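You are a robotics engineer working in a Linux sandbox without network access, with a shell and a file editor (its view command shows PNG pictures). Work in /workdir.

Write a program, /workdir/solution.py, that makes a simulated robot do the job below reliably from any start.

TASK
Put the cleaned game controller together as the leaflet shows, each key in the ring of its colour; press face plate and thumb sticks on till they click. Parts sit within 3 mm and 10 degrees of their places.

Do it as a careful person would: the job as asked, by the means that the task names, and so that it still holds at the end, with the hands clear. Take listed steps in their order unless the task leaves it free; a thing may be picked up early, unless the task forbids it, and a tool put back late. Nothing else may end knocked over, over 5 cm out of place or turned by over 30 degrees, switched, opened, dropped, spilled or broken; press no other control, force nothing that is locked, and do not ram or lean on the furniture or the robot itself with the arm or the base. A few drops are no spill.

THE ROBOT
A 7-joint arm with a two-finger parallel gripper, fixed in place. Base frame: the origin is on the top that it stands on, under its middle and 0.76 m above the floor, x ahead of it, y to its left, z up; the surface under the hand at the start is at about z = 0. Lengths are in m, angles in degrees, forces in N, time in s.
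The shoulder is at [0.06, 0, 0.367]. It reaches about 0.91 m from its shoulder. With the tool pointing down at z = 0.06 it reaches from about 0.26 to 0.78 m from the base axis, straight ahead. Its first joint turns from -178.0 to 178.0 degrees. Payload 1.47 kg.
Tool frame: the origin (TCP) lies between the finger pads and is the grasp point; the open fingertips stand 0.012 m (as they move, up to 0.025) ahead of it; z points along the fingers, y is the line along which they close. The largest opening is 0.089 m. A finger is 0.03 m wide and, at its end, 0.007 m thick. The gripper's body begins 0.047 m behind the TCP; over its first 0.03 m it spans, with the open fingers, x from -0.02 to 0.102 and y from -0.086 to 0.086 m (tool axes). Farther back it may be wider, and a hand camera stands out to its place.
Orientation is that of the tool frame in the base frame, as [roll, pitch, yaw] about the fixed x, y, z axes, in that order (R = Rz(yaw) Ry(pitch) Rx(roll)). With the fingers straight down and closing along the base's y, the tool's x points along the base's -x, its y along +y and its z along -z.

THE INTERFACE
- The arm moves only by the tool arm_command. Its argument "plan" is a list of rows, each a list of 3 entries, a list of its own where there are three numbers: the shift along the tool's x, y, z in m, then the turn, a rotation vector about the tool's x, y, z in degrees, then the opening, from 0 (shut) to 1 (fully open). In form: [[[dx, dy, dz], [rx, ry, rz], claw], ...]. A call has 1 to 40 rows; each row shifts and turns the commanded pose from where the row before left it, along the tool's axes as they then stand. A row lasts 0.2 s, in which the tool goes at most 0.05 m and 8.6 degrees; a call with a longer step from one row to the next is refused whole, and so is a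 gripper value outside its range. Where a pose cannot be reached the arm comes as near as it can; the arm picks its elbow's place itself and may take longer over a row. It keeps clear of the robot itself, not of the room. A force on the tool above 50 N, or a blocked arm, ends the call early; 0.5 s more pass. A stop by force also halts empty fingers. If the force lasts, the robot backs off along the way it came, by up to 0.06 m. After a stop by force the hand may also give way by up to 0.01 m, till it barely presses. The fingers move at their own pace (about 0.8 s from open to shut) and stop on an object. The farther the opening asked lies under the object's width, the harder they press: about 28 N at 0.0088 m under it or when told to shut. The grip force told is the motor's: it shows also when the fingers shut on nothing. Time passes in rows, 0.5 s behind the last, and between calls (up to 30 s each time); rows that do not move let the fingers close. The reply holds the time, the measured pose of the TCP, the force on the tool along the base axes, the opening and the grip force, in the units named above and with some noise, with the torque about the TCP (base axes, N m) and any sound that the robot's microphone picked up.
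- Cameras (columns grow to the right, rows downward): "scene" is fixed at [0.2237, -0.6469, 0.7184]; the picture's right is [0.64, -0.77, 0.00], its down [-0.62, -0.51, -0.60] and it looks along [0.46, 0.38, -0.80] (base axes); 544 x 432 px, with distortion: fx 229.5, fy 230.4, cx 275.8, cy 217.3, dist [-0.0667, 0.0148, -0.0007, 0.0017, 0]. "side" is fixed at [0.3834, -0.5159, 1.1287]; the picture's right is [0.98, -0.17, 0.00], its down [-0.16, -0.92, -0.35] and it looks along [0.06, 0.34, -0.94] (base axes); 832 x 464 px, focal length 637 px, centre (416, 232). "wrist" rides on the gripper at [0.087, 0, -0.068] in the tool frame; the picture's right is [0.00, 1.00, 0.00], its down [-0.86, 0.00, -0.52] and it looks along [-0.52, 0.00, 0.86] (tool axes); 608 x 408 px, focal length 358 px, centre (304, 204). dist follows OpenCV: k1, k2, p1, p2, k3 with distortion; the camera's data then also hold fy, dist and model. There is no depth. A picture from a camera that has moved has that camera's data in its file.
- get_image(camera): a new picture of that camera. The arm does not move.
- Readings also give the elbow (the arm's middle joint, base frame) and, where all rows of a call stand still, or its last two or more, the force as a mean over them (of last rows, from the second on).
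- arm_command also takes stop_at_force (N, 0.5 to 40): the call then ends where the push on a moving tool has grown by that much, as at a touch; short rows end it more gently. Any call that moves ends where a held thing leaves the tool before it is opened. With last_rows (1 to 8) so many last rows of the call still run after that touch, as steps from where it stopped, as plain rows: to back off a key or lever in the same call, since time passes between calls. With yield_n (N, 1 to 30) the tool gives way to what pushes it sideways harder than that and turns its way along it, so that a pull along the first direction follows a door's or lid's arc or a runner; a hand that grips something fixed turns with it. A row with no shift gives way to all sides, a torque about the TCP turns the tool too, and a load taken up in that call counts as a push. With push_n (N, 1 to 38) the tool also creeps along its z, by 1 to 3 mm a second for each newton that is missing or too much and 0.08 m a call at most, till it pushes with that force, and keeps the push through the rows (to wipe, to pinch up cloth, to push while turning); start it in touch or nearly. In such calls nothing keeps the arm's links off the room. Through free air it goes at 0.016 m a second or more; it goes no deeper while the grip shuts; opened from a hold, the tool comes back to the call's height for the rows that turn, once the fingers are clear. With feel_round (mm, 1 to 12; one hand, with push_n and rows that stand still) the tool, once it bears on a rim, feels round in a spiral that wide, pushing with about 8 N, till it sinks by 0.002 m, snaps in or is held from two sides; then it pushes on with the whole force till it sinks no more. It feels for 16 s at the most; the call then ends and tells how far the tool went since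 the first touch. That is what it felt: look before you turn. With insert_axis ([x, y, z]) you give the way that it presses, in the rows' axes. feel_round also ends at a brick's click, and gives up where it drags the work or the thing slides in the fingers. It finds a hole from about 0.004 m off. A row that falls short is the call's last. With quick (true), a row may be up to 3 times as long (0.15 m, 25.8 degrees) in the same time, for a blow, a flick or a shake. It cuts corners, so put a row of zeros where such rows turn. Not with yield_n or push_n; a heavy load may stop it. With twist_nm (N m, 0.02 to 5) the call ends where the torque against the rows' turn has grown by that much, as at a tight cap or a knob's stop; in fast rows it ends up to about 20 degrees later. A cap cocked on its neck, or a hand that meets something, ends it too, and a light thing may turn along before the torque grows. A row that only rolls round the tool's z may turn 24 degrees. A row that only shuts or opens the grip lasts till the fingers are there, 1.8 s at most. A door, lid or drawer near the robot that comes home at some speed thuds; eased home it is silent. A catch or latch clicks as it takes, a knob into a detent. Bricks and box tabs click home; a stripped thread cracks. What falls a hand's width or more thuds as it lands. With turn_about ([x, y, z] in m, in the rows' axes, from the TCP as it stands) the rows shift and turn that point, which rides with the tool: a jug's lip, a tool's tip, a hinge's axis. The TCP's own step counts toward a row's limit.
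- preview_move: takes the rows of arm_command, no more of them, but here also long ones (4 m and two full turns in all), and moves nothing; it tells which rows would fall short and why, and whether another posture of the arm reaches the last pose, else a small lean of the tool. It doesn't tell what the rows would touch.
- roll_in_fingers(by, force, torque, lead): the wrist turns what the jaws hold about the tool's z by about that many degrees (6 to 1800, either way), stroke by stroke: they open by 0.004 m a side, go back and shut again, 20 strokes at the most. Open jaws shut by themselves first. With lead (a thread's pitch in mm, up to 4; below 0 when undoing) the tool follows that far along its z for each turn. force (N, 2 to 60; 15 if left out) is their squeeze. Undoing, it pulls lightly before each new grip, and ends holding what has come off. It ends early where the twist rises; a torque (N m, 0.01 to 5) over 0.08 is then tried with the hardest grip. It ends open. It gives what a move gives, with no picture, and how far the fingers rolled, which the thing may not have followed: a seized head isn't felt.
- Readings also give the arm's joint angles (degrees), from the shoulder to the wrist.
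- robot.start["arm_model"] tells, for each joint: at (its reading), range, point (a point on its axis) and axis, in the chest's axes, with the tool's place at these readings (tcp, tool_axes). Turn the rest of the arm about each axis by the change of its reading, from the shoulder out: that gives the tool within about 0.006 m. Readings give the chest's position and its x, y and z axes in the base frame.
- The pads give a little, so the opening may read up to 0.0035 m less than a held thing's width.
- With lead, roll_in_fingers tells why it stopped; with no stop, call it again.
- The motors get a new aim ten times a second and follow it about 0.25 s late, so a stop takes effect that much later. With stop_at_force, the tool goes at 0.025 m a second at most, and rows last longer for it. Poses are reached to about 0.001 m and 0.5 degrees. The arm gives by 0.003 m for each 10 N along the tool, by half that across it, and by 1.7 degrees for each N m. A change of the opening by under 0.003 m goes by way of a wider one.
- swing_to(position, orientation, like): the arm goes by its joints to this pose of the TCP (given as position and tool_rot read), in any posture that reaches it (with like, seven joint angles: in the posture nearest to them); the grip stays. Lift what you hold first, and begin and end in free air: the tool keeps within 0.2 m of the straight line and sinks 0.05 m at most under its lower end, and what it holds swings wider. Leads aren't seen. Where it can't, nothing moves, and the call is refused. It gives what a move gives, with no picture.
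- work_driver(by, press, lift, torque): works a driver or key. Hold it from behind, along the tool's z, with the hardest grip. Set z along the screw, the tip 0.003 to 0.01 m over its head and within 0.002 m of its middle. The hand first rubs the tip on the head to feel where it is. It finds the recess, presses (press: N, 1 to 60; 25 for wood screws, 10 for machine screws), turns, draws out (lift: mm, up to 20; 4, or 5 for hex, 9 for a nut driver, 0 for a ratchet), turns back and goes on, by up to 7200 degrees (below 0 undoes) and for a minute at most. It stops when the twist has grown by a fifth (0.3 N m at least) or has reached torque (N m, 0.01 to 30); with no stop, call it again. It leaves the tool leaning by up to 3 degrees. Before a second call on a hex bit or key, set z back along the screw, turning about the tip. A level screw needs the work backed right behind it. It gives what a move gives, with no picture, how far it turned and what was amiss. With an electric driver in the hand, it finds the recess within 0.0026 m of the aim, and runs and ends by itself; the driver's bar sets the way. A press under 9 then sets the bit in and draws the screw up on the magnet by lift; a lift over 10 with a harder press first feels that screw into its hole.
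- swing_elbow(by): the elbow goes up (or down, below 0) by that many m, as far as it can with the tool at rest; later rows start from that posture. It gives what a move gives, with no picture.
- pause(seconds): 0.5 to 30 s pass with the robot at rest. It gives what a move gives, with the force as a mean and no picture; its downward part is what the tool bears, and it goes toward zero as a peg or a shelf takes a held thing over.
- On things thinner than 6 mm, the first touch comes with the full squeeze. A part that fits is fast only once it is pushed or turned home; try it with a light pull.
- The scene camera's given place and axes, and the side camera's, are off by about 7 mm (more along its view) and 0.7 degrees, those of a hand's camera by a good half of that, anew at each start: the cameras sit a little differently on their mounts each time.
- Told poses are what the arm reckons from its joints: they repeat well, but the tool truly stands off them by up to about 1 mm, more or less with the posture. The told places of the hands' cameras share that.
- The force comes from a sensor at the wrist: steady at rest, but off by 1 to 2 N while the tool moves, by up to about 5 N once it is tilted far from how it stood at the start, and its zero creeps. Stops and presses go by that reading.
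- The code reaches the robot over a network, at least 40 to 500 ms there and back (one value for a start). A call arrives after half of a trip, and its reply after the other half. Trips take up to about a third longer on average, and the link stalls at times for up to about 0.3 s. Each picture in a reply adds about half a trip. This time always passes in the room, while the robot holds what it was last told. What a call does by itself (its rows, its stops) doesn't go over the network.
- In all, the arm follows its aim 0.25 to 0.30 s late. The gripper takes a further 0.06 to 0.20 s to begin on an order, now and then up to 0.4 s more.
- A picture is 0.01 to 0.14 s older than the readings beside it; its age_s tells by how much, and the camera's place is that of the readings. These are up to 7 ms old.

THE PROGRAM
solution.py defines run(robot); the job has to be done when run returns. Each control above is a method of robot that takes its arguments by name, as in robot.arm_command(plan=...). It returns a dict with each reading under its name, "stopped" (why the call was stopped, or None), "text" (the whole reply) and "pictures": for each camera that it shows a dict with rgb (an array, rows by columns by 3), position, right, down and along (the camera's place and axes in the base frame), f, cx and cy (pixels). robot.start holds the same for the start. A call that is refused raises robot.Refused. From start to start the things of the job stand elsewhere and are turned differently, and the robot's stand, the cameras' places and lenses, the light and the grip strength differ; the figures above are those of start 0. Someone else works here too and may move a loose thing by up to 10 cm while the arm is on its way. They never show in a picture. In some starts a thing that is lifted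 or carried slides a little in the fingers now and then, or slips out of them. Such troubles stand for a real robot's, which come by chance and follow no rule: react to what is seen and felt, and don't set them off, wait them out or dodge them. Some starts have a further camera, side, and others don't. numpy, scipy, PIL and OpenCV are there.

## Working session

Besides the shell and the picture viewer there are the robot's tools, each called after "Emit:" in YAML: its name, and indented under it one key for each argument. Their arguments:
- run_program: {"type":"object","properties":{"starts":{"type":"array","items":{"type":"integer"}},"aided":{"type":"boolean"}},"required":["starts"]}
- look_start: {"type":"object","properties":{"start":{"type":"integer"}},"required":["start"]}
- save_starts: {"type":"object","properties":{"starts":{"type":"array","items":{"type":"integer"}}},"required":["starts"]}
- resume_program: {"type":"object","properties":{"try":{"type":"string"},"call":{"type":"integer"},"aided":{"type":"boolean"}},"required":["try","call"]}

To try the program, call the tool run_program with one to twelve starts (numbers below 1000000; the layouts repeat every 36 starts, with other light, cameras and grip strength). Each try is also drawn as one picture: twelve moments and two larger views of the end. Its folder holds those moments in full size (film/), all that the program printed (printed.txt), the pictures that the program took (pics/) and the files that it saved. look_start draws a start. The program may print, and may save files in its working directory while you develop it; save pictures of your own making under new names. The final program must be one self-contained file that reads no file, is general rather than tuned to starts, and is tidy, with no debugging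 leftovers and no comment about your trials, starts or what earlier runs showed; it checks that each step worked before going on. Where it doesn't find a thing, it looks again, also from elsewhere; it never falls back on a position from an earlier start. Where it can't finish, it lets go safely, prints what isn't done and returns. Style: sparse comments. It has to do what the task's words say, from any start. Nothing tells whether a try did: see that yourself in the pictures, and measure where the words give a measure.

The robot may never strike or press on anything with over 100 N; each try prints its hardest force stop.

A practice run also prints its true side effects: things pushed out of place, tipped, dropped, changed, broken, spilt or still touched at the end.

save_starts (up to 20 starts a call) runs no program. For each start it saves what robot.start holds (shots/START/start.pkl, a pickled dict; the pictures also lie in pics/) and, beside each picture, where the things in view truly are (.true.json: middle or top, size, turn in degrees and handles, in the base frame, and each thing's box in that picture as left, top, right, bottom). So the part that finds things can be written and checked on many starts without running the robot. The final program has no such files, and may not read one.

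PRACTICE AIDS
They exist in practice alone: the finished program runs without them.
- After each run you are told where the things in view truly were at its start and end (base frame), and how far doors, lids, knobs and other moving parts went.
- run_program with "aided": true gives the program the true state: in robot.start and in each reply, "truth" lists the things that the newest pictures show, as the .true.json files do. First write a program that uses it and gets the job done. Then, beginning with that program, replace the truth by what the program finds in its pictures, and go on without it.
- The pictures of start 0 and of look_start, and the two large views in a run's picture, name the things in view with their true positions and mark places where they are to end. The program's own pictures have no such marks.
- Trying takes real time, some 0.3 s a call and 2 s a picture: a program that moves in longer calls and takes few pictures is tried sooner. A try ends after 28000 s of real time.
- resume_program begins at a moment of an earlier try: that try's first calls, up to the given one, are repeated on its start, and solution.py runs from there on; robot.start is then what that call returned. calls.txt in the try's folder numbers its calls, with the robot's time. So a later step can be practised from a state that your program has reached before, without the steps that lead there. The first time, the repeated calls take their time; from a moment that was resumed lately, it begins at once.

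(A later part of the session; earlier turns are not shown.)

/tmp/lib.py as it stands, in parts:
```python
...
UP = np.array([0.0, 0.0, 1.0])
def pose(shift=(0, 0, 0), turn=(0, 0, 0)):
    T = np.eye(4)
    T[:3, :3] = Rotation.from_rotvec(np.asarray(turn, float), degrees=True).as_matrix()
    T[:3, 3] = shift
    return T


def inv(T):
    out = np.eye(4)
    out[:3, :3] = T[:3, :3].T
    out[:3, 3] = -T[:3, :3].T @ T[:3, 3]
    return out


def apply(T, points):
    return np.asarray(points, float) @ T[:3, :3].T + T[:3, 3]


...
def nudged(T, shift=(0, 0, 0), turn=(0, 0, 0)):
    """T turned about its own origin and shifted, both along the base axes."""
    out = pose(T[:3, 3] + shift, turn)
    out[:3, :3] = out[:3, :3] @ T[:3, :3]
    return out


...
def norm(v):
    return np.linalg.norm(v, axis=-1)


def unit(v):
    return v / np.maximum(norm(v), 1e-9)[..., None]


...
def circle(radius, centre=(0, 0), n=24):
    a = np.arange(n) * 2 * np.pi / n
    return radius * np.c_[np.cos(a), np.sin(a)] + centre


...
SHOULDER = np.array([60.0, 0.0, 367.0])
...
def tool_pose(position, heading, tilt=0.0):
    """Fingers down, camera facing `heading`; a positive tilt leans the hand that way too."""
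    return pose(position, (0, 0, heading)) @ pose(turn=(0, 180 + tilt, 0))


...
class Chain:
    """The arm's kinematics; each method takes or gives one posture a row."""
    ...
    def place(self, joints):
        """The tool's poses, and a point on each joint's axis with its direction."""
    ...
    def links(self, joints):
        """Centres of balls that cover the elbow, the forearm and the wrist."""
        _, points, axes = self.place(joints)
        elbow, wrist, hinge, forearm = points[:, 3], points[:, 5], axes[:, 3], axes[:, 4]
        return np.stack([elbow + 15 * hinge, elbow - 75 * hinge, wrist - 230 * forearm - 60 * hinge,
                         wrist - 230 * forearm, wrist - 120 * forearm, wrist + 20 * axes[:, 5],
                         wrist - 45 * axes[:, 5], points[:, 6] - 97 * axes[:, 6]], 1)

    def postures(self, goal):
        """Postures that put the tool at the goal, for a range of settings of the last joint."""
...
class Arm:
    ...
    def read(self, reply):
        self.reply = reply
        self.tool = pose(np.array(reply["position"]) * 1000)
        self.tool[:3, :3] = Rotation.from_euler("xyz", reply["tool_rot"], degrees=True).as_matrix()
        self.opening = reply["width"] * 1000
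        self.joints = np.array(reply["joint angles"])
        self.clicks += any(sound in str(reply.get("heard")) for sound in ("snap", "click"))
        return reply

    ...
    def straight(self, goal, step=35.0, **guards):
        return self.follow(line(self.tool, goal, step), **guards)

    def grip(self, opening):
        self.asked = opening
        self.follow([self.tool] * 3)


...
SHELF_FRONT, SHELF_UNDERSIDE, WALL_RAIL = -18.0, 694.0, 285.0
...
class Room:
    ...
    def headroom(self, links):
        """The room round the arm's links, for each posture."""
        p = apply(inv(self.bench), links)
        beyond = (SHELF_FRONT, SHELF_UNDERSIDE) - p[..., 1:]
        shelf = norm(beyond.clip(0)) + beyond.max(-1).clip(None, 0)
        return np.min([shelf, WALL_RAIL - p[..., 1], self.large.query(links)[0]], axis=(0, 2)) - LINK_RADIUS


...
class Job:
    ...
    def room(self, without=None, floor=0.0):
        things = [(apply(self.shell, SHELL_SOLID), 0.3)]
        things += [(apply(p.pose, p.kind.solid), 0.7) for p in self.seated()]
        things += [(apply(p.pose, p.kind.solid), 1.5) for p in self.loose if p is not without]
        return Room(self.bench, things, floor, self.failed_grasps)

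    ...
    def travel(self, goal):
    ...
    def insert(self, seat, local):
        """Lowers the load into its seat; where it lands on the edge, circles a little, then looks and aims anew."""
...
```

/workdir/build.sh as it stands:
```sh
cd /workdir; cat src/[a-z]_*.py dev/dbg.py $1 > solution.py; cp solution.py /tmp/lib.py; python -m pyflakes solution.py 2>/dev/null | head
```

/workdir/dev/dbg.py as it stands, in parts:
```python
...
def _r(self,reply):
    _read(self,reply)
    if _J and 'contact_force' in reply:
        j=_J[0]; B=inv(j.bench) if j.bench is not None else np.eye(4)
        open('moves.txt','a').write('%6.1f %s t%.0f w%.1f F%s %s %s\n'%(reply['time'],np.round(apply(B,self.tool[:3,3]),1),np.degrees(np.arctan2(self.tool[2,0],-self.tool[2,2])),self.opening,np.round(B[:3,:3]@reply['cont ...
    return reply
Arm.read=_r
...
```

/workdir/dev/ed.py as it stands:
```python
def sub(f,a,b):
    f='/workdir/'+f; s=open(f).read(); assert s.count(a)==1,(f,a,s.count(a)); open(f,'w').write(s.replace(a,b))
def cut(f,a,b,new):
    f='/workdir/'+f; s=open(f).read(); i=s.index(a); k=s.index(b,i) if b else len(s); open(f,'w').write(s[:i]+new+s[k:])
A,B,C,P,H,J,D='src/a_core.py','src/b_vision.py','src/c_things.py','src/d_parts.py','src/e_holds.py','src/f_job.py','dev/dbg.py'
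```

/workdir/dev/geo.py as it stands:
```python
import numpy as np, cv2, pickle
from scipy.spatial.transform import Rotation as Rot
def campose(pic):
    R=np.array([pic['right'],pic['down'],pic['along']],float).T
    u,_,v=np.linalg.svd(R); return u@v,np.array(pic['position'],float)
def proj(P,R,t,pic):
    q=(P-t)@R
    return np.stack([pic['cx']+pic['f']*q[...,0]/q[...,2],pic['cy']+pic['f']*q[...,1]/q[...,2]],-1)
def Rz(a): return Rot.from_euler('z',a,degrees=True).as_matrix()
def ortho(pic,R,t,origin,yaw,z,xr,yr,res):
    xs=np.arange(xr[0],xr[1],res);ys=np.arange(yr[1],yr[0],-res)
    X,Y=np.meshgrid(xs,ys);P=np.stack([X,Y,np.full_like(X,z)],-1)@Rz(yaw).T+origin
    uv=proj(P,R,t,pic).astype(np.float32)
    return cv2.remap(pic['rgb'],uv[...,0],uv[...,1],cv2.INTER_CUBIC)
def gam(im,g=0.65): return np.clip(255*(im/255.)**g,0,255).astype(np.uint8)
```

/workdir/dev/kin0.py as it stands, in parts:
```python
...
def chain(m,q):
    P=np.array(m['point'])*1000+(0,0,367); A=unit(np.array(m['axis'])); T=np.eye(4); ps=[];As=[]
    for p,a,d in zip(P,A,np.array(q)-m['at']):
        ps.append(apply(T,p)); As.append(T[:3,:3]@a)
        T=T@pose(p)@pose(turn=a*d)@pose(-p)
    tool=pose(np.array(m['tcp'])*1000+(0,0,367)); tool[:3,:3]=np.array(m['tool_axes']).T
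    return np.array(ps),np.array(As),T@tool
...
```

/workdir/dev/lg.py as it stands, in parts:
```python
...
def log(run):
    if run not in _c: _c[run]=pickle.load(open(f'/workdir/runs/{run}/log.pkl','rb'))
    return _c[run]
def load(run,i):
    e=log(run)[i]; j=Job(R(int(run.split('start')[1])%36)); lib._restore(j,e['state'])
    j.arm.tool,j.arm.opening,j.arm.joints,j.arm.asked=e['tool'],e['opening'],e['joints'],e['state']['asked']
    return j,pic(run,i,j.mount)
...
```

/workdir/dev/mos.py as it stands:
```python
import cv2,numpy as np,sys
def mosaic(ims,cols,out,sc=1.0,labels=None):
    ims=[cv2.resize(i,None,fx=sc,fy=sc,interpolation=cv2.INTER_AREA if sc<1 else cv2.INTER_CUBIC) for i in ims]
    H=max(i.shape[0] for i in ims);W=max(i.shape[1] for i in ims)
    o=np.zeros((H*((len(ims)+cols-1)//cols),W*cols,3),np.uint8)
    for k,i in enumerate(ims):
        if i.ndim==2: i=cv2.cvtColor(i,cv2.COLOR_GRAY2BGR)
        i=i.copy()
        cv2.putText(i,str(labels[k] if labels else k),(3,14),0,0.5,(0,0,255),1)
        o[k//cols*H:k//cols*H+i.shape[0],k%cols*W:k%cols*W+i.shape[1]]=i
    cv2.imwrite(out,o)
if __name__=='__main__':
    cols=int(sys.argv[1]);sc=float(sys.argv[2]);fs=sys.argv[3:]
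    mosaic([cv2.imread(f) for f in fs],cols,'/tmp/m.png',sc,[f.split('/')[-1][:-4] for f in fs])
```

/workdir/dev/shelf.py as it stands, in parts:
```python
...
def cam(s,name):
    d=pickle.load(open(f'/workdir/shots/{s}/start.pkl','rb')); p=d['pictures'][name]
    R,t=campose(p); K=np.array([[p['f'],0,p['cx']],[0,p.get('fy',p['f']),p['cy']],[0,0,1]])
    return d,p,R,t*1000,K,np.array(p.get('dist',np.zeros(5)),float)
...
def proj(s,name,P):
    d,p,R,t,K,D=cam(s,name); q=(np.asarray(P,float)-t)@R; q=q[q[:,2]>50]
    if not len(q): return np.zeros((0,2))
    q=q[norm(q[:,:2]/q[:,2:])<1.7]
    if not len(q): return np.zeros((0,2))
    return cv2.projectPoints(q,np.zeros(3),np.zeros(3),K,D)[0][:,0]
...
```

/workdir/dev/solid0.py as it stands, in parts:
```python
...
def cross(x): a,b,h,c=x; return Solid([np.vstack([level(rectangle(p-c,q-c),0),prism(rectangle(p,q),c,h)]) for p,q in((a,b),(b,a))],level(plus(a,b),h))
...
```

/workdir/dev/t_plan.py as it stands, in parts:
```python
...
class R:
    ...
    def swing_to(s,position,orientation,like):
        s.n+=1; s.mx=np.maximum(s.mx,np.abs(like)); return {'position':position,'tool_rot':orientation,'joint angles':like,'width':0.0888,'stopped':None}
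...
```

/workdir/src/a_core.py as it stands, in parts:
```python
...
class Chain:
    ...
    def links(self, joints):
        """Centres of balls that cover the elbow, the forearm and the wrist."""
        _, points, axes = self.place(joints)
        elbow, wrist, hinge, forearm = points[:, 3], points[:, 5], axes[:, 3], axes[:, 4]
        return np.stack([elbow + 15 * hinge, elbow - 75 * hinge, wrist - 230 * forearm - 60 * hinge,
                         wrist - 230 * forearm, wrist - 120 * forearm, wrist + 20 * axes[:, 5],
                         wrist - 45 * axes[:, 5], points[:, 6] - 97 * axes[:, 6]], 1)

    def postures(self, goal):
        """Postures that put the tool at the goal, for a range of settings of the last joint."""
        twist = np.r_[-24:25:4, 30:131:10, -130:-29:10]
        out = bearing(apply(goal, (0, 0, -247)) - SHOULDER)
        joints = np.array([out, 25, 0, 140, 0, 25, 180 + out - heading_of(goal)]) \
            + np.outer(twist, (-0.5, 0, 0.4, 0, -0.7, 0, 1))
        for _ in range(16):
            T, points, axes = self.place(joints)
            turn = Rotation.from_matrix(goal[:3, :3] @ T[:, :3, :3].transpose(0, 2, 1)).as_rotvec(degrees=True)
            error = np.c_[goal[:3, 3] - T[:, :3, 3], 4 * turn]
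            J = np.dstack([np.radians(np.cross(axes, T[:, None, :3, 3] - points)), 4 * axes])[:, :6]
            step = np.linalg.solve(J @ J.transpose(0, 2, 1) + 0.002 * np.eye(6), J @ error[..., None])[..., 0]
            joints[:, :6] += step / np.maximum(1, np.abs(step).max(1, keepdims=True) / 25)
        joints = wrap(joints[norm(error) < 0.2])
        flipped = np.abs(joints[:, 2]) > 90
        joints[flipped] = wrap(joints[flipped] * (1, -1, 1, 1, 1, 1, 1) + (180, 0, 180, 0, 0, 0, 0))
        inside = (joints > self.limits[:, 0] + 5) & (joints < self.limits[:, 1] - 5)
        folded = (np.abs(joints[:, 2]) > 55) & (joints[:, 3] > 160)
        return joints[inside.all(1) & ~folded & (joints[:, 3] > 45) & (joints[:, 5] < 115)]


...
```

View /tmp/m.png

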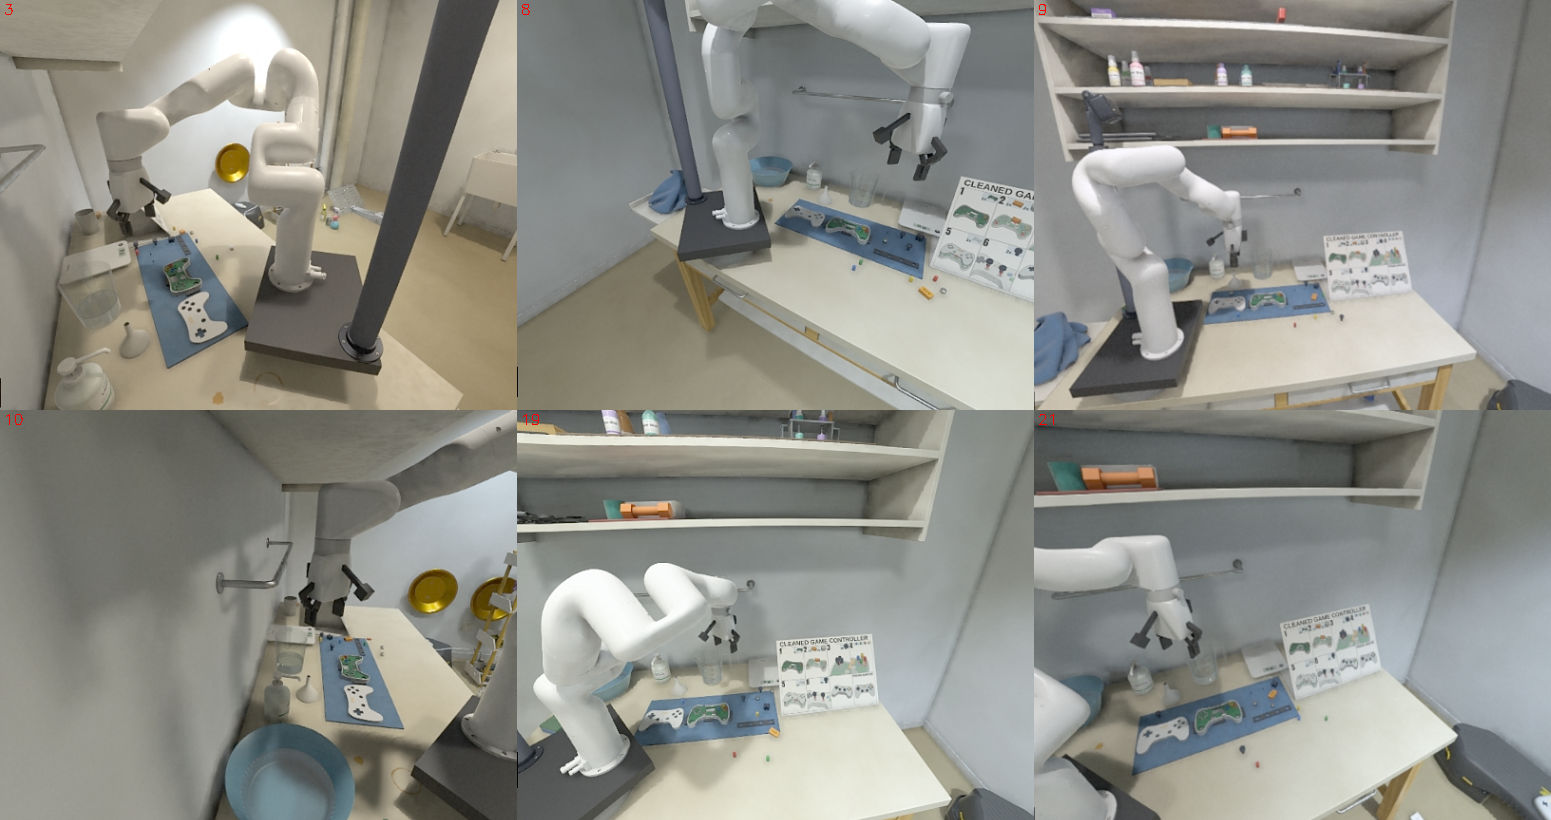

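```bash
cd /workdir/dev; python shelf.py; cat > t1.py <<'EOF'
from lg import *
j,p=load('034_start0',59); B=inv(j.bench); room=j.room()
way=np.linspace([14.9,-11.9,0,150.9,0,41,-167.2],[-3.8,15.8,15.4,118.5,3.3,76.5,-167.2],11)
for q,l,T in zip(way,j.arm.chain.links(way),j.arm.chain.place(way)[0]): print(room.headroom(l[None]),apply(B,T[:3,3]),round(np.degrees(np.arctan2(T[2,0],-T[2,2]))),apply(B,l)[[0,1,2,3,4]].round().tolist())
out=[]
for f in sorted(glob.glob('/workdir/runs/*/log.pkl')):
    run=f.split('/')[-2]
    try: L=pickle.load(open(f,'rb')); ch=Chain(R(int(run.split('start')[1])%36).start); Bi=inv(L[-1]['state']['bench'])
    except Exception as e: continue
    for i,e in enumerate(L):
        p=apply(Bi,ch.links(e['joints'][None]))[0]; beyond=(SHELF_FRONT,SHELF_UNDERSIDE)-p[:,1:]; d=norm(beyond.clip(0))-50
        out.append((round(d.min()),run,i,int(d.argmin()),p[d.argmin()].round().tolist()))
for o in sorted(out)[:25]: print(o)
print(np.percentile([o[0] for o in out],[1,2,5,10,25,50]))
EOF
python t1.py; grep -i -B3 -A3 blocked ../runs/007_start35/printed.txt | head -20
```

```text
right front (array([741., -14., 663.]), [np.float64(4.0), np.float64(6.8), np.float64(7.9)])
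right back (array([740., 373., 662.]), [np.float64(1.2), np.float64(1.2)])
board (array([726., -13., 704.]), [np.float64(2.3), np.float64(2.3)])
left front [-681.12226843  -14.          663.4777807 ]
pole [-84.72065884 173.57707556 105.        ]
[50.6] [-37.4 106.3 203.5] 0 [[-230.0, -197.0, 658.0], [-152.0, -242.0, 658.0], [-99.0, -120.0, 624.0], [-151.0, -90.0, 624.0], [-115.0, -28.0, 541.0]]
[40.9] [-34.2 107.6 202.1] 3 [[-224.0, -184.0, 658.0], [-147.0, -229.0, 658.0], [-92.0, -108.0, 625.0], [-144.0, -77.0, 625.0], [-107.0, -15.0, 543.0]]
[33.] [-31.7 109.  200.8] 6 [[-217.0, -171.0, 657.0], [-140.0, -217.0, 658.0], [-85.0, -95.0, 626.0], [-136.0, -65.0, 625.0], [-98.0, -2.0, 544.0]]
[27.1] [-29.8 110.5 199.6] 9 [[-209.0, -159.0, 656.0], [-132.0, -205.0, 656.0], [-76.0, -84.0, 626.0], [-128.0, -53.0, 625.0], [-89.0, 10.0, 544.0]]
[23.5] [-28.4 112.2 198.5] 12 [[-201.0, -147.0, 654.0], [-124.0, -194.0, 654.0], [-67.0, -73.0, 624.0], [-119.0, -41.0, 624.0], [-79.0, 22.0, 544.0]]
[22.3] [-27.5 114.  197.6] 15 [[-192.0, -137.0, 651.0], [-115.0, -184.0, 651.0], [-58.0, -62.0, 623.0], [-109.0, -31.0, 623.0], [-69.0, 34.0, 543.0]]
[23.3] [-27.  115.9 197. ] 18 [[-182.0, -126.0, 648.0], [-106.0, -174.0, 647.0], [-48.0, -53.0, 620.0], [-98.0, -21.0, 621.0], [-59.0, 45.0, 541.0]]
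[26.] [-26.7 117.9 196.7] 22 [[-172.0, -117.0, 645.0], [-96.0, -165.0, 642.0], [-37.0, -44.0, 617.0], [-87.0, -11.0, 618.0], [-48.0, 55.0, 539.0]]
[29.2] [-26.6 120.  196.8] 25 [[-161.0, -108.0, 640.0], [-85.0, -157.0, 637.0], [-26.0, -36.0, 613.0], [-76.0, -3.0, 615.0], [-36.0, 64.0, 537.0]]
[31.6] [-26.6 122.1 197.4] 28 [[-149.0, -100.0, 635.0], [-74.0, -150.0, 630.0], [-14.0, -28.0, 608.0], [-64.0, 5.0, 611.0], [-24.0, 73.0, 534.0]]
[24.1] [-26.6 124.2 198.5] 31 [[-138.0, -93.0, 630.0], [-63.0, -143.0, 623.0], [-2.0, -22.0, 602.0], [-51.0, 11.0, 607.0], [-12.0, 80.0, 531.0]]
(31, '029_start10', 180, 3, [-238.0, -16.0, 613.0])
(32, '029_start10', 99, 3, [-345.0, -49.0, 618.0])
(32, '033_start0', 203, 0, [-187.0, -63.0, 625.0])
(33, '029_start10', 172, 3, [-260.0, -18.0, 611.0])
(34, '030_start29', 82, 0, [-291.0, -91.0, 652.0])
(35, '020_start10', 8, 3, [-247.0, -19.0, 609.0])
(35, '020_start28', 67, 3, [-170.0, -34.0, 610.0])
(36, '020_start28', 56, 3, [-169.0, -34.0, 610.0])
(36, '020_start28', 78, 3, [-171.0, -35.0, 610.0])
(36, '020_start28', 89, 3, [-173.0, -37.0, 610.0])
(36, '020_start28', 100, 3, [-174.0, -36.0, 610.0])
(37, '030_start29', 0, 3, [-127.0, -48.0, 613.0])
(37, '032_start22', 9, 3, [-253.0, -64.0, 620.0])
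(38, '020_start28', 55, 2, [-235.0, -67.0, 621.0])
(38, '020_start28', 77, 2, [-235.0, -67.0, 621.0])
(38, '030_start22', 8, 3, [-252.0, -65.0, 620.0])
(38, '033_start0', 40, 0, [-178.0, -82.0, 633.0])
(38, '033_start0', 198, 0, [-159.0, -76.0, 628.0])
(39, '020_start28', 66, 2, [-234.0, -68.0, 621.0])
(39, '020_start28', 88, 2, [-235.0, -68.0, 621.0])
(39, '020_start28', 99, 2, [-235.0, -70.0, 621.0])
(39, '029_start10', 8, 3, [-296.0, -63.0, 617.0])
(39, '029_start10', 100, 2, [-231.0, -30.0, 606.0])
(39, '033_start0', 35, 0, [-178.0, -83.0, 634.0])
(40, '029_start10', 120, 3, [-198.0, -27.0, 604.0])
[38.6 44.  46.  53.  71.  94. ]
    ~~~~~~~~~~^^^^^^^^^^^^^^^^^^^^^^^^^^^^^^^^^^^^^^^^^^^^^^^^^^^^^^^^^^^^^^^^^^^^^^^
  File "solution.py", line 233, in follow
    raise Trouble(stopped)
<run_path>.Trouble: stopped in row 11: the arm was blocked (forearm on something outside); the commanded pose is now the measured one
```

```bash
cd /workdir; python - <<'EOF'
import pickle,numpy as np
L=pickle.load(open('/workdir/runs/033_start0/log.pkl','rb')); B=L[-1]['state']['bench']
open('/tmp/extra.py','w').write(f'''
def _run(robot):
    j=Job(robot); j.bench=j.shell=B=np.array({B.tolist()}); arm=j.arm
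    def P(x,y,z):
        T=pose((x,y,z)); T[:3,:3]=np.array([(0,0,-1),(-1,0,0),(0,1,0)]).T; return B@T
    arm.grip(0)
    arm.straight(nudged(arm.tool,B[:3,:3]@(0,-150,60)))
    for x in (100,-20):
        T=P(x,-150,540); print(robot.swing_to(position=(T[:3,3]/1000).tolist(),orientation=Rotation.from_matrix(T[:3,:3]).as_euler('xyz',degrees=True).tolist())['stopped'])
        arm.read(robot.pause(seconds=0.5))
        arm.straight(P(x,0,600),15,stop_at_force=5)
        print('up',arm.straight(P(x,0,700),2,stop_at_force=4),apply(inv(B),arm.tool[:3,3]).round(1),arm.reply['contact_force'],arm.joints)
        z=apply(inv(B),arm.tool[:3,3])[2]
        arm.straight(P(x,0,z-20),10); arm.straight(P(x,-80,z-20),10); arm.straight(P(x,-80,z+18),10)
        print('front',arm.straight(P(x,-10,z+18),2,stop_at_force=4),apply(inv(B),arm.tool[:3,3]).round(1),arm.reply['contact_force'])
        arm.straight(P(x,-150,z),10)
''')
EOF
sh build.sh /tmp/extra.py
```

```text
(no output)
```

Emit:
run_program:
  starts: [0]

```text
start 0: the program ran to its end; ended at 4 s after 2 calls; force stops 0; side effects: none; picture: runs/035_start0/film.png
truly, at the start (base frame, m): rumble motor middle [0.274, -0.212, 0.007], turned -74.0 degrees; rumble motor middle [0.434, -0.219, 0.013], turned -41.0 degrees; orange battery middle [0.52, -0.173, 0.013], turned 45.0 degrees; yellow push key middle [0.442, -0.338, 0.01], turned 103.0 degrees; red push key middle [0.491, -0.209, 0.016], turned -60.0 degrees; green push key middle [0.413, -0.319, 0.01], turned -33.0 degrees; blue push key middle [0.423, -0.168, 0.016], turned -45.0 degrees; cross key middle [0.474, -0.256, 0.016], turned 115.0 degrees; face plate middle [0.22, 0.117, 0.011], turned -45.0 degrees; thumb stick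 middle [0.571, -0.125, 0.018], turned 170.0 degrees; thumb stick middle [0.498, -0.144, 0.018], turned 75.0 degrees; controller shell middle [0.349, -0.011, 0.022], turned -45.0 degrees; blue work mat middle [0.354, -0.007, 0.008], turned -45.0 degrees; kitchen scale tare button middle [0.675, -0.11, 0.019], slid to -0.0 (shut 0.0, open 0.002); measuring jug middle [0.516, 0.163, 0.073], turned -35.0 degrees; kitchen scale middle [0.697, -0.01, 0.009], turned -45.0 degrees
truly, at the end (base frame, m): rumble motor middle [0.274, -0.212, 0.007], turned -74.0 degrees; rumble motor middle [0.434, -0.219, 0.013], turned -41.0 degrees; orange battery middle [0.52, -0.173, 0.013], turned 45.0 degrees; yellow push key middle [0.442, -0.338, 0.01], turned 103.0 degrees; red push key middle [0.491, -0.209, 0.016], turned -60.0 degrees; green push key middle [0.413, -0.319, 0.01], turned -33.0 degrees; blue push key middle [0.423, -0.168, 0.016], turned -45.0 degrees; cross key middle [0.474, -0.256, 0.016], turned 115.0 degrees; face plate middle [0.22, 0.117, 0.011], turned -45.0 degrees; thumb stick middle [0.571, -0.125, 0.018], turned 170.0 degrees; thumb stick middle [0.498, -0.144, 0.018], turned 75.0 degrees; controller shell middle [0.349, -0.011, 0.022], turned -45.0 degrees; blue work mat middle [0.354, -0.007, 0.008], turned -45.0 degrees; measuring jug middle [0.516, 0.163, 0.073], turned -35.0 degrees; controller leaflet middle [0.742, -0.318, 0.133], turned -45.0 degrees
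truly, parts that move: kitchen scale tare button slides from 0 (shut) to 2 (open) mm: -0 at the start, -0 to -0 on the way, -0 at the end
Traceback (most recent call last):
  File "solution.py", line 1685, in run
    try: _run(robot)
         ~~~~^^^^^^^
  File "solution.py", line 1696, in _run
    arm.straight(nudged(arm.tool,B[:3,:3]@(0,-150,60)))
    ~~~~~~~~~~~~^^^^^^^^^^^^^^^^^^^^^^^^^^^^^^^^^^^^^^^
  File "solution.py", line 295, in straight
    return self.follow(line(self.tool, goal, step), **guards)
           ~~~~~~~~~~~^^^^^^^^^^^^^^^^^^^^^^^^^^^^^^^^^^^^^^^
  File "solution.py", line 282, in follow
    raise Trouble(stopped)
<run_path>.Trouble: stopped in row 5: the arm was blocked (forearm on something outside); the commanded pose is now the measured one

filled 0 clicks 0 cpu 0
```

```bash
cd /workdir; cat runs/035_start0/moves.txt; python - <<'EOF'
import sys; sys.path.insert(0,'dev')
from ed import *
sub(D,"F%s %s %s\\n'%(","F%s %s %s q%s\\n'%(")
sub(D,"(reply.get('stopped') or '')[:50]))","(reply.get('stopped') or '')[:50],self.joints.tolist()))")
s=open('/tmp/extra.py').read().replace("@(0,-150,60)))","@(0,-170,-40)))")
open('/tmp/extra.py','w').write(s)
EOF
sh build.sh /tmp/extra.py
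```

```text
   2.0 [140.4   2.4 280.4] t-0 w0.0 F[-0.1  0.1  0. ]  
   4.2 [138.2 -78.3 308.3] t1 w0.0 F[ 0.1 -0.3 -0.4]  stopped in row 5: the arm was blocked (forearm on 
```

Emit:
run_program:
  starts: [0]

```text
start 0: the program ran to its end; ended at 8 s after 5 calls; force stops 0; side effects: none; picture: runs/036_start0/film.png
truly, at the start (base frame, m): rumble motor middle [0.274, -0.212, 0.007], turned -74.0 degrees; rumble motor middle [0.434, -0.219, 0.013], turned -41.0 degrees; orange battery middle [0.52, -0.173, 0.013], turned 45.0 degrees; yellow push key middle [0.442, -0.338, 0.01], turned 103.0 degrees; red push key middle [0.491, -0.209, 0.016], turned -60.0 degrees; green push key middle [0.413, -0.319, 0.01], turned -33.0 degrees; blue push key middle [0.423, -0.168, 0.016], turned -45.0 degrees; cross key middle [0.474, -0.256, 0.016], turned 115.0 degrees; face plate middle [0.22, 0.117, 0.011], turned -45.0 degrees; thumb stick middle [0.571, -0.125, 0.018], turned 170.0 degrees; thumb stick middle [0.498, -0.144, 0.018], turned 75.0 degrees; controller shell middle [0.349, -0.011, 0.022], turned -45.0 degrees; blue work mat middle [0.354, -0.007, 0.008], turned -45.0 degrees; kitchen scale tare button middle [0.675, -0.11, 0.019], slid to -0.0 (shut 0.0, open 0.002); measuring jug middle [0.516, 0.163, 0.073], turned -35.0 degrees; kitchen scale middle [0.697, -0.01, 0.009], turned -45.0 degrees
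truly, at the end (base frame, m): rumble motor middle [0.274, -0.212, 0.007], turned -74.0 degrees; rumble motor middle [0.434, -0.219, 0.013], turned -41.0 degrees; orange battery middle [0.52, -0.173, 0.013], turned 45.0 degrees; yellow push key middle [0.442, -0.338, 0.01], turned 103.0 degrees; red push key middle [0.491, -0.209, 0.016], turned -60.0 degrees; green push key middle [0.413, -0.319, 0.01], turned -33.0 degrees; blue push key middle [0.423, -0.168, 0.016], turned -45.0 degrees; cross key middle [0.474, -0.256, 0.016], turned 115.0 degrees; face plate middle [0.22, 0.117, 0.011], turned -45.0 degrees; thumb stick middle [0.571, -0.125, 0.018], turned 170.0 degrees; thumb stick middle [0.498, -0.144, 0.018], turned 75.0 degrees; controller shell middle [0.349, -0.011, 0.022], turned -45.0 degrees; blue work mat middle [0.354, -0.007, 0.008], turned -45.0 degrees; kitchen scale tare button middle [0.675, -0.11, 0.019], slid to -0.0 (shut 0.0, open 0.002)
truly, parts that move: kitchen scale tare button slides from 0 (shut) to 2 (open) mm: -0 at the start, -0 to -0 on the way, -0 at the end; right bench drawer slides from 0 (shut) to 310 (open) mm: 0 at the start, 0 to 0 on the way, 0 at the end
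the arm was blocked; the commanded pose is now the measured one
Traceback (most recent call last):
  File "solution.py", line 1685, in run
    try: _run(robot)
         ~~~~^^^^^^^
  File "solution.py", line 1700, in _run
    arm.straight(P(x,0,600),15,stop_at_force=5)
    ~~~~~~~~~~~~^^^^^^^^^^^^^^^^^^^^^^^^^^^^^^^
  File "solution.py", line 295, in straight
    return self.follow(line(self.tool, goal, step), **guards)
           ~~~~~~~~~~~^^^^^^^^^^^^^^^^^^^^^^^^^^^^^^^^^^^^^^^
  File "solution.py", line 282, in follow
    raise Trouble(stopped)
<run_path>.Trouble: stopped in row 1: the arm was blocked; the commanded pose is now the measured one

filled 0 clicks 0 cpu 0
```

```bash
cd /workdir; cat runs/036_start0/moves.txt; cd dev; cat > t1.py <<'EOF'
from lg import *
import re
j,p=load('033_start0',100); B=inv(j.bench); room=j.room()
print(apply(B,SHOULDER))
q=np.array(R(0).start['joint angles']); print(apply(B,j.arm.chain.links(q[None]))[0].round().tolist())
for l in open('/workdir/runs/036_start0/moves.txt'):
    q=np.array(eval(l[l.index('q['):][1:])); print(apply(B,j.arm.chain.links(q[None]))[0].round().tolist())
EOF
python t1.py
```

```text
   2.0 [140.4   2.4 280.4] t-0 w0.0 F[-0.1  0.1  0. ]   q[-104.5, -53.9, 72.6, 129.9, 51.9, 78.8, 123.5]
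   4.3 [ 140.5 -167.1  239.6] t-0 w0.0 F[ 0.2 -0.4 -0.5]   q[-115.4, -47.6, 69.1, 143.8, 48.6, 67.1, 101.3]
   6.8 [ 136.  -106.6  318. ] t-23 w0.0 F[ 0.1 -0.1 -0.1]   q[-106.8, -40.0, 50.2, 140.4, 55.3, 83.2, 89.7]
   7.8 [ 134.6 -104.1  319.1] t-24 w0.0 F[ 0.1  0.1 -0.1]  stopped in row 1: the arm was blocked; the command q[-106.4, -39.7, 49.8, 140.4, 55.4, 83.7, 89.3]
[-212.7 -196.6  360.5]
[[-286.0, 34.0, 534.0], [-283.0, -23.0, 604.0], [-154.0, 23.0, 617.0], [-156.0, 61.0, 571.0], [-50.0, 40.0, 550.0], [69.0, 37.0, 527.0], [57.0, -27.0, 527.0], [140.0, 2.0, 527.0]]
[[-286.0, 34.0, 534.0], [-283.0, -23.0, 604.0], [-154.0, 23.0, 617.0], [-156.0, 61.0, 571.0], [-50.0, 40.0, 550.0], [69.0, 37.0, 527.0], [57.0, -27.0, 527.0], [140.0, 2.0, 527.0]]
[[-233.0, 22.0, 561.0], [-244.0, -42.0, 624.0], [-107.0, -51.0, 617.0], [-100.0, -8.0, 575.0], [-16.0, -65.0, 533.0], [88.0, -109.0, 486.0], [52.0, -163.0, 486.0], [140.0, -168.0, 486.0]]
[[-250.0, -22.0, 599.0], [-276.0, -96.0, 643.0], [-141.0, -114.0, 662.0], [-123.0, -65.0, 632.0], [-34.0, -117.0, 596.0], [75.0, -161.0, 564.0], [38.0, -207.0, 539.0], [126.0, -216.0, 540.0]]
[[-251.0, -24.0, 600.0], [-276.0, -98.0, 644.0], [-141.0, -116.0, 662.0], [-124.0, -66.0, 633.0], [-34.0, -119.0, 597.0], [75.0, -162.0, 565.0], [37.0, -208.0, 540.0], [125.0, -216.0, 539.0]]
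```

View /workdir/runs/036_start0/film.png

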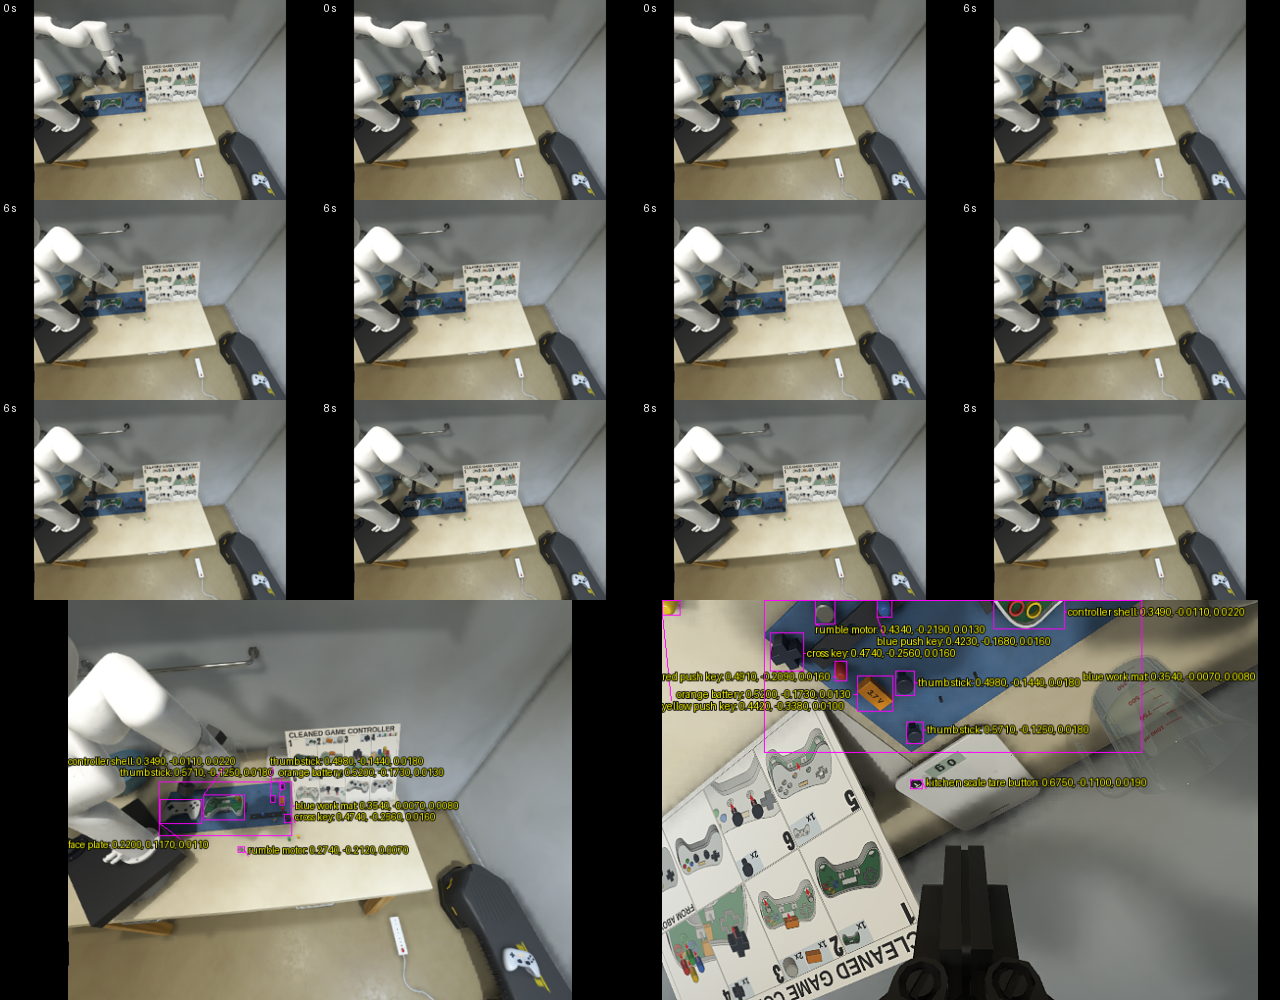

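```bash
cd /workdir; python - <<'EOF'
import pickle,numpy as np
L=pickle.load(open('/workdir/runs/033_start0/log.pkl','rb')); B=L[-1]['state']['bench']
open('/tmp/extra.py','w').write(f'''
def _run(robot):
    j=Job(robot); j.bench=j.shell=B=np.array({B.tolist()}); arm=j.arm
    def P(x,y,z):
        T=pose((x,y,z)); T[:3,:3]=np.array([(0,0,-1),(-1,0,0),(0,1,0)]).T; return B@T
    arm.grip(0)
    j.travel(B@tool_pose((200,-350,200),90))
    arm.straight(P(200,-250,450))
    for x in (200,60):
        arm.straight(P(x,-150,560))
        arm.straight(P(x,-5,600),15,stop_at_force=5)
        print('up',arm.straight(P(x,-5,700),2,stop_at_force=4),apply(inv(B),arm.tool[:3,3]).round(1),arm.reply['contact_force'],arm.joints)
        z=apply(inv(B),arm.tool[:3,3])[2]
        arm.straight(P(x,-5,z-20),10); arm.straight(P(x,-110,z-20),10); arm.straight(P(x,-110,z+18),10)
        print('front',arm.straight(P(x,-10,z+18),2,stop_at_force=4),apply(inv(B),arm.tool[:3,3]).round(1),arm.reply['contact_force'])
        arm.straight(P(x,-150,z),10)
''')
EOF
sh build.sh /tmp/extra.py
```

```text
(no output)
```

Emit:
run_program:
  starts: [0]

```text
start 0: the program ran to its end; ended at 84 s after 25 calls; force stops 0; side effects: none; picture: runs/037_start0/film.png
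truly, at the start (base frame, m): rumble motor middle [0.274, -0.212, 0.007], turned -74.0 degrees; rumble motor middle [0.434, -0.219, 0.013], turned -41.0 degrees; orange battery middle [0.52, -0.173, 0.013], turned 45.0 degrees; yellow push key middle [0.442, -0.338, 0.01], turned 103.0 degrees; red push key middle [0.491, -0.209, 0.016], turned -60.0 degrees; green push key middle [0.413, -0.319, 0.01], turned -33.0 degrees; blue push key middle [0.423, -0.168, 0.016], turned -45.0 degrees; cross key middle [0.474, -0.256, 0.016], turned 115.0 degrees; face plate middle [0.22, 0.117, 0.011], turned -45.0 degrees; thumb stick middle [0.571, -0.125, 0.018], turned 170.0 degrees; thumb stick middle [0.498, -0.144, 0.018], turned 75.0 degrees; controller shell middle [0.349, -0.011, 0.022], turned -45.0 degrees; blue work mat middle [0.354, -0.007, 0.008], turned -45.0 degrees; kitchen scale tare button middle [0.675, -0.11, 0.019], slid to -0.0 (shut 0.0, open 0.002); measuring jug middle [0.516, 0.163, 0.073], turned -35.0 degrees; kitchen scale middle [0.697, -0.01, 0.009], turned -45.0 degrees
truly, at the end (base frame, m): rumble motor middle [0.274, -0.212, 0.007], turned -74.0 degrees; rumble motor middle [0.434, -0.219, 0.013], turned -41.0 degrees; orange battery middle [0.52, -0.173, 0.013], turned 45.0 degrees; yellow push key middle [0.442, -0.338, 0.01], turned 103.0 degrees; red push key middle [0.491, -0.209, 0.016], turned -60.0 degrees; green push key middle [0.413, -0.319, 0.01], turned -33.0 degrees; blue push key middle [0.423, -0.168, 0.016], turned -45.0 degrees; cross key middle [0.474, -0.256, 0.016], turned 115.0 degrees; face plate middle [0.22, 0.117, 0.011], turned -45.0 degrees; thumb stick middle [0.571, -0.125, 0.018], turned 170.0 degrees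; thumb stick middle [0.498, -0.144, 0.018], turned 75.0 degrees; orange hand weight middle [0.315, 0.065, 0.745], turned -45.0 degrees; red work mat middle [0.351, 0.149, 0.723], turned -45.0 degrees; teal wrist band middle [0.271, 0.166, 0.751], turned -45.0 degrees
truly, parts that move: kitchen scale tare button slides from 0 (shut) to 2 (open) mm: -0 at the start, -0 to -0 on the way, -0 at the end; right bench drawer slides from 0 (shut) to 310 (open) mm: 0 at the start, 0 to 0 on the way, 0 at the end
up True [199.4  -5.3 680.2] [1.1, 0.2, -0.2] [-63.6 -12.    7.9 109.5  90.4 100.9  82.2]
front True [199.6 -43.3 698.2] [0.2, -0.2, -0.1]
up True [ 60.   -4.8 680.4] [0.7, 0.2, -0.8] [-66.7 -38.5   3.4 131.1  91.2 109.2  87.3]
front True [ 60.3 -43.3 697.7] [0.2, -0.2, 0.0]
filled 0 clicks 0 cpu 0
```

```bash
cd /workdir/dev; cat > t1.py <<'EOF'
from shelf import *
from mos import mosaic
ims=[]
for s,name in ((9,'scene'),(3,'scene'),(0,'side'),(19,'scene'),(10,'scene'),(8,'scene')):
    d,p,R,t,K,D=cam(s,name); ch=Chain(d); L=ch.links(np.array(d['joint angles'])[None])[0]
    k=544/p['rgb'].shape[1]*1.4
    im=cv2.resize(p['rgb'][...,::-1],None,fx=k,fy=k)
    def sph(c,r,col=(0,0,255)):
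        u=unit(np.cross(c-t,UP)); v=unit(np.cross(u,c-t)); pts=c+circle(r,n=40)@np.array([u,v])
        q=proj(s,name,pts)
        if len(q)==40: cv2.polylines(im,[np.round((q+.5)*k-.5).astype(np.int32)],True,col,1)
    for c,col in zip(L,[(0,0,255),(0,160,255),(0,255,0),(255,0,0)]+[(255,0,255)]*4): sph(c,50,col)
    out=np.zeros((605,762,3),np.uint8); out[:im.shape[0],:im.shape[1]]=im[:605,:762]; ims.append(out[:450])
mosaic(ims,2,'/tmp/m.png',1)
EOF
python t1.py
```

```text
(no output)
```

View /tmp/m.png

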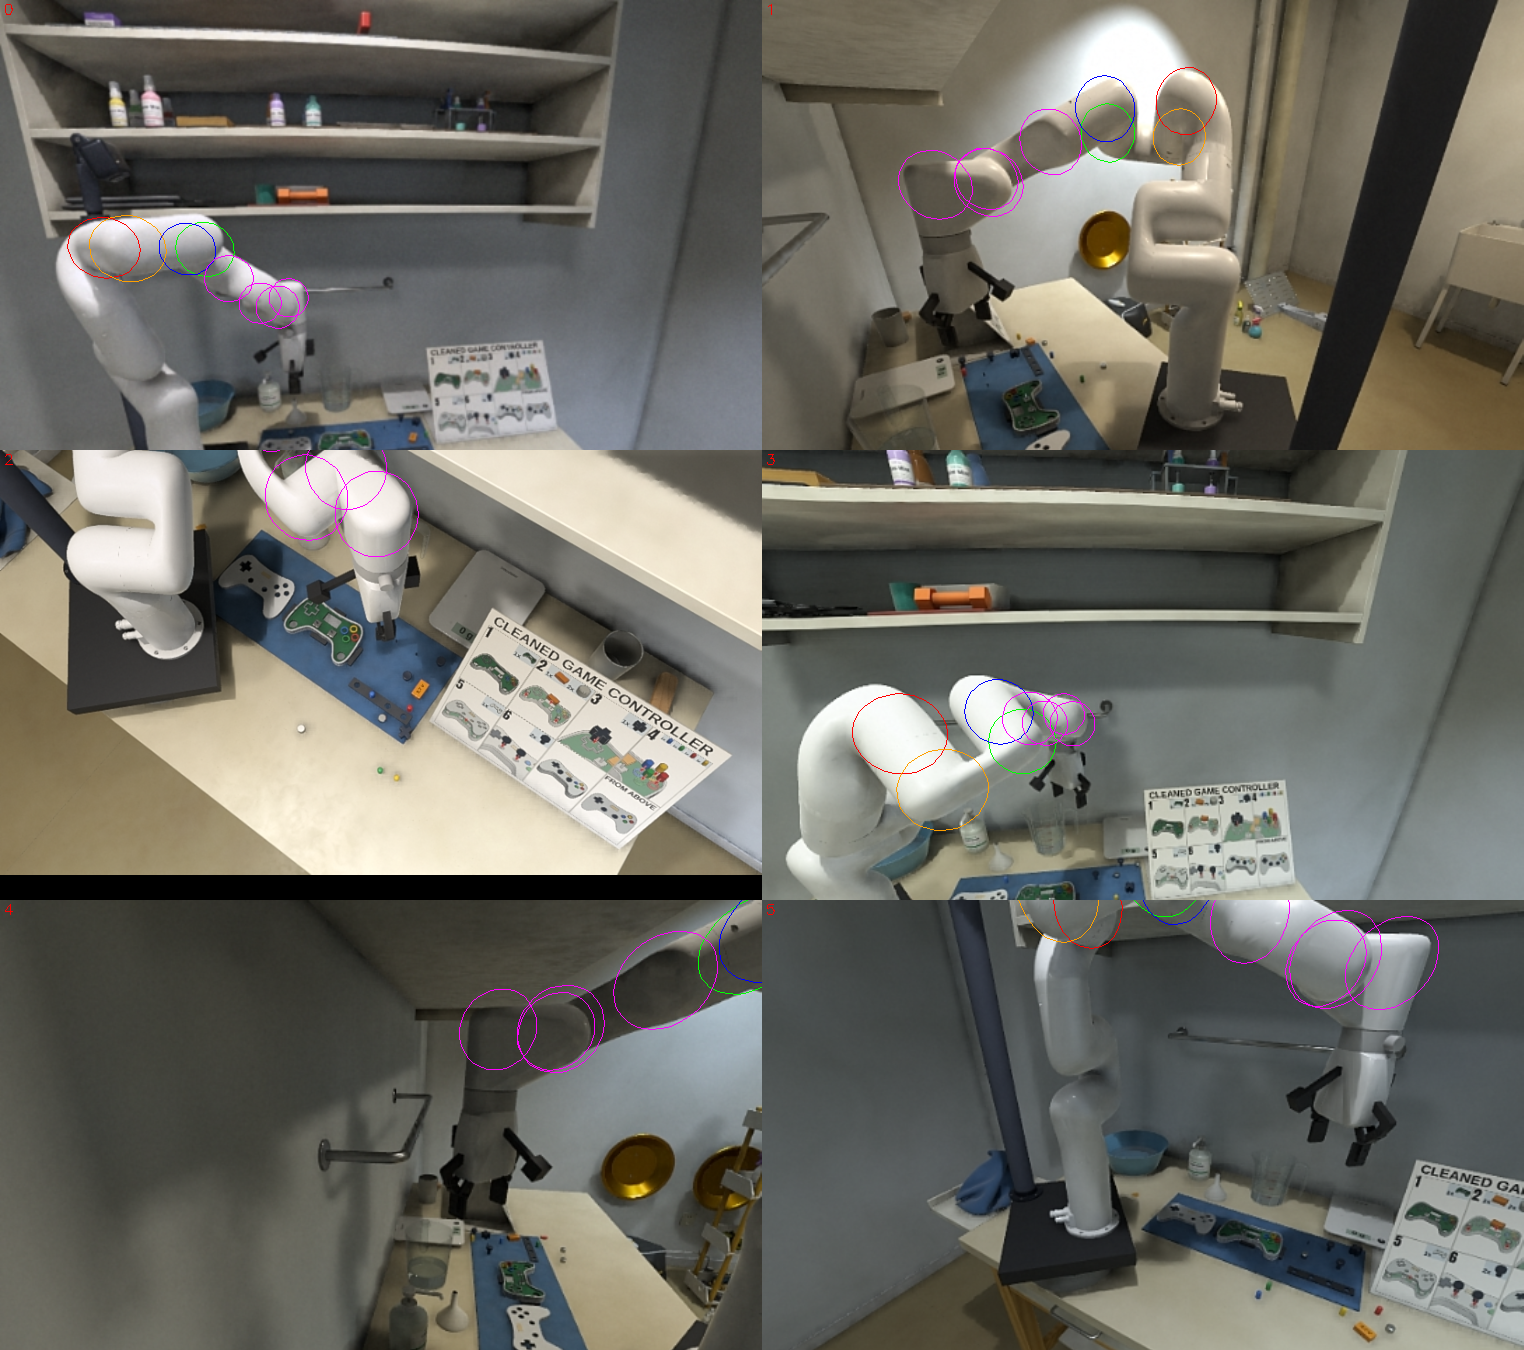

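```bash
cd /workdir/dev; python - <<'EOF'
from ed import *
cut(A,'        return np.stack([elbow + 15 * hinge,','    def postures(','''        return np.stack([elbow + 65 * hinge, elbow, elbow - 75 * hinge, wrist - 250 * forearm - 60 * hinge,
                         wrist - 278 * forearm, wrist - 220 * forearm, wrist - 120 * forearm, wrist + 20 * axes[:, 5],
                         wrist - 45 * axes[:, 5], points[:, 6] - 102 * axes[:, 6]], 1)

''')
EOF
cd ..; sh build.sh; cd dev; sed -i 's/\[(0,0,255),(0,160,255),(0,255,0),(255,0,0)\]+\[(255,0,255)\]\*4/[(0,0,255),(0,0,120),(0,160,255),(0,255,0),(255,0,0)]+[(255,0,255)]*5/; s/(10,.scene.),(8,.scene.)/(21,"scene"),(34,"scene")/' t1.py; python t1.py; cat > t2.py <<'EOF'
from lg import *
out=[]
for f in sorted(glob.glob('/workdir/runs/*/log.pkl')):
    run=f.split('/')[-2]
    try: L=pickle.load(open(f,'rb')); ch=Chain(R(int(run.split('start')[1])%36).start); Bi=inv(L[-1]['state']['bench'])
    except Exception as e: continue
    for i,e in enumerate(L):
        p=apply(Bi,ch.links(e['joints'][None]))[0]; beyond=(SHELF_FRONT,SHELF_UNDERSIDE)-p[:,1:]; d=norm(beyond.clip(0))-50
        out.append((round(d.min()),run,i,int(d.argmin()),p[d.argmin()].round().tolist()))
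for o in sorted(out)[:12]: print(o)
print(np.percentile([o[0] for o in out],[1,2,5,10,25,50]))
M=pickle.load(open('matposes.pkl','rb')); o=[]
for s in range(36):
    st=R(s).start; ch=Chain(st); p=apply(inv(M[s]),ch.links(np.array(st['joint angles'])[None]))[0]; beyond=(SHELF_FRONT,SHELF_UNDERSIDE)-p[:,1:]; d=norm(beyond.clip(0))-50; o.append((s,round(d.min()),int(d.argmin())))
print(sorted(o,key=lambda x:x[1])[:10])
EOF
python t2.py
```

```text
(7, '029_start10', 180, 4, [-257.0, -47.0, 645.0])
(8, '030_start29', 0, 0, [-274.0, -54.0, 648.0])
(8, '030_start29', 88, 0, [-277.0, -55.0, 649.0])
(9, '029_start10', 100, 4, [-300.0, -39.0, 639.0])
(9, '029_start10', 172, 4, [-272.0, -50.0, 644.0])
(9, '030_start29', 28, 0, [-275.0, -55.0, 649.0])
(9, '030_start29', 39, 0, [-269.0, -53.0, 647.0])
(9, '030_start29', 92, 0, [-262.0, -51.0, 645.0])
(10, '020_start10', 8, 4, [-265.0, -48.0, 642.0])
(10, '030_start29', 29, 0, [-283.0, -60.0, 651.0])
(10, '030_start29', 80, 0, [-286.0, -61.0, 652.0])
(10, '030_start29', 82, 0, [-331.0, -61.0, 652.0])
[13. 15. 23. 30. 40. 66.]
[(18, 8, 5), (29, 14, 0), (10, 17, 6), (0, 22, 3), (21, 30, 3), (16, 32, 6), (11, 34, 6), (23, 38, 6), (4, 46, 9), (35, 54, 0)]
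```

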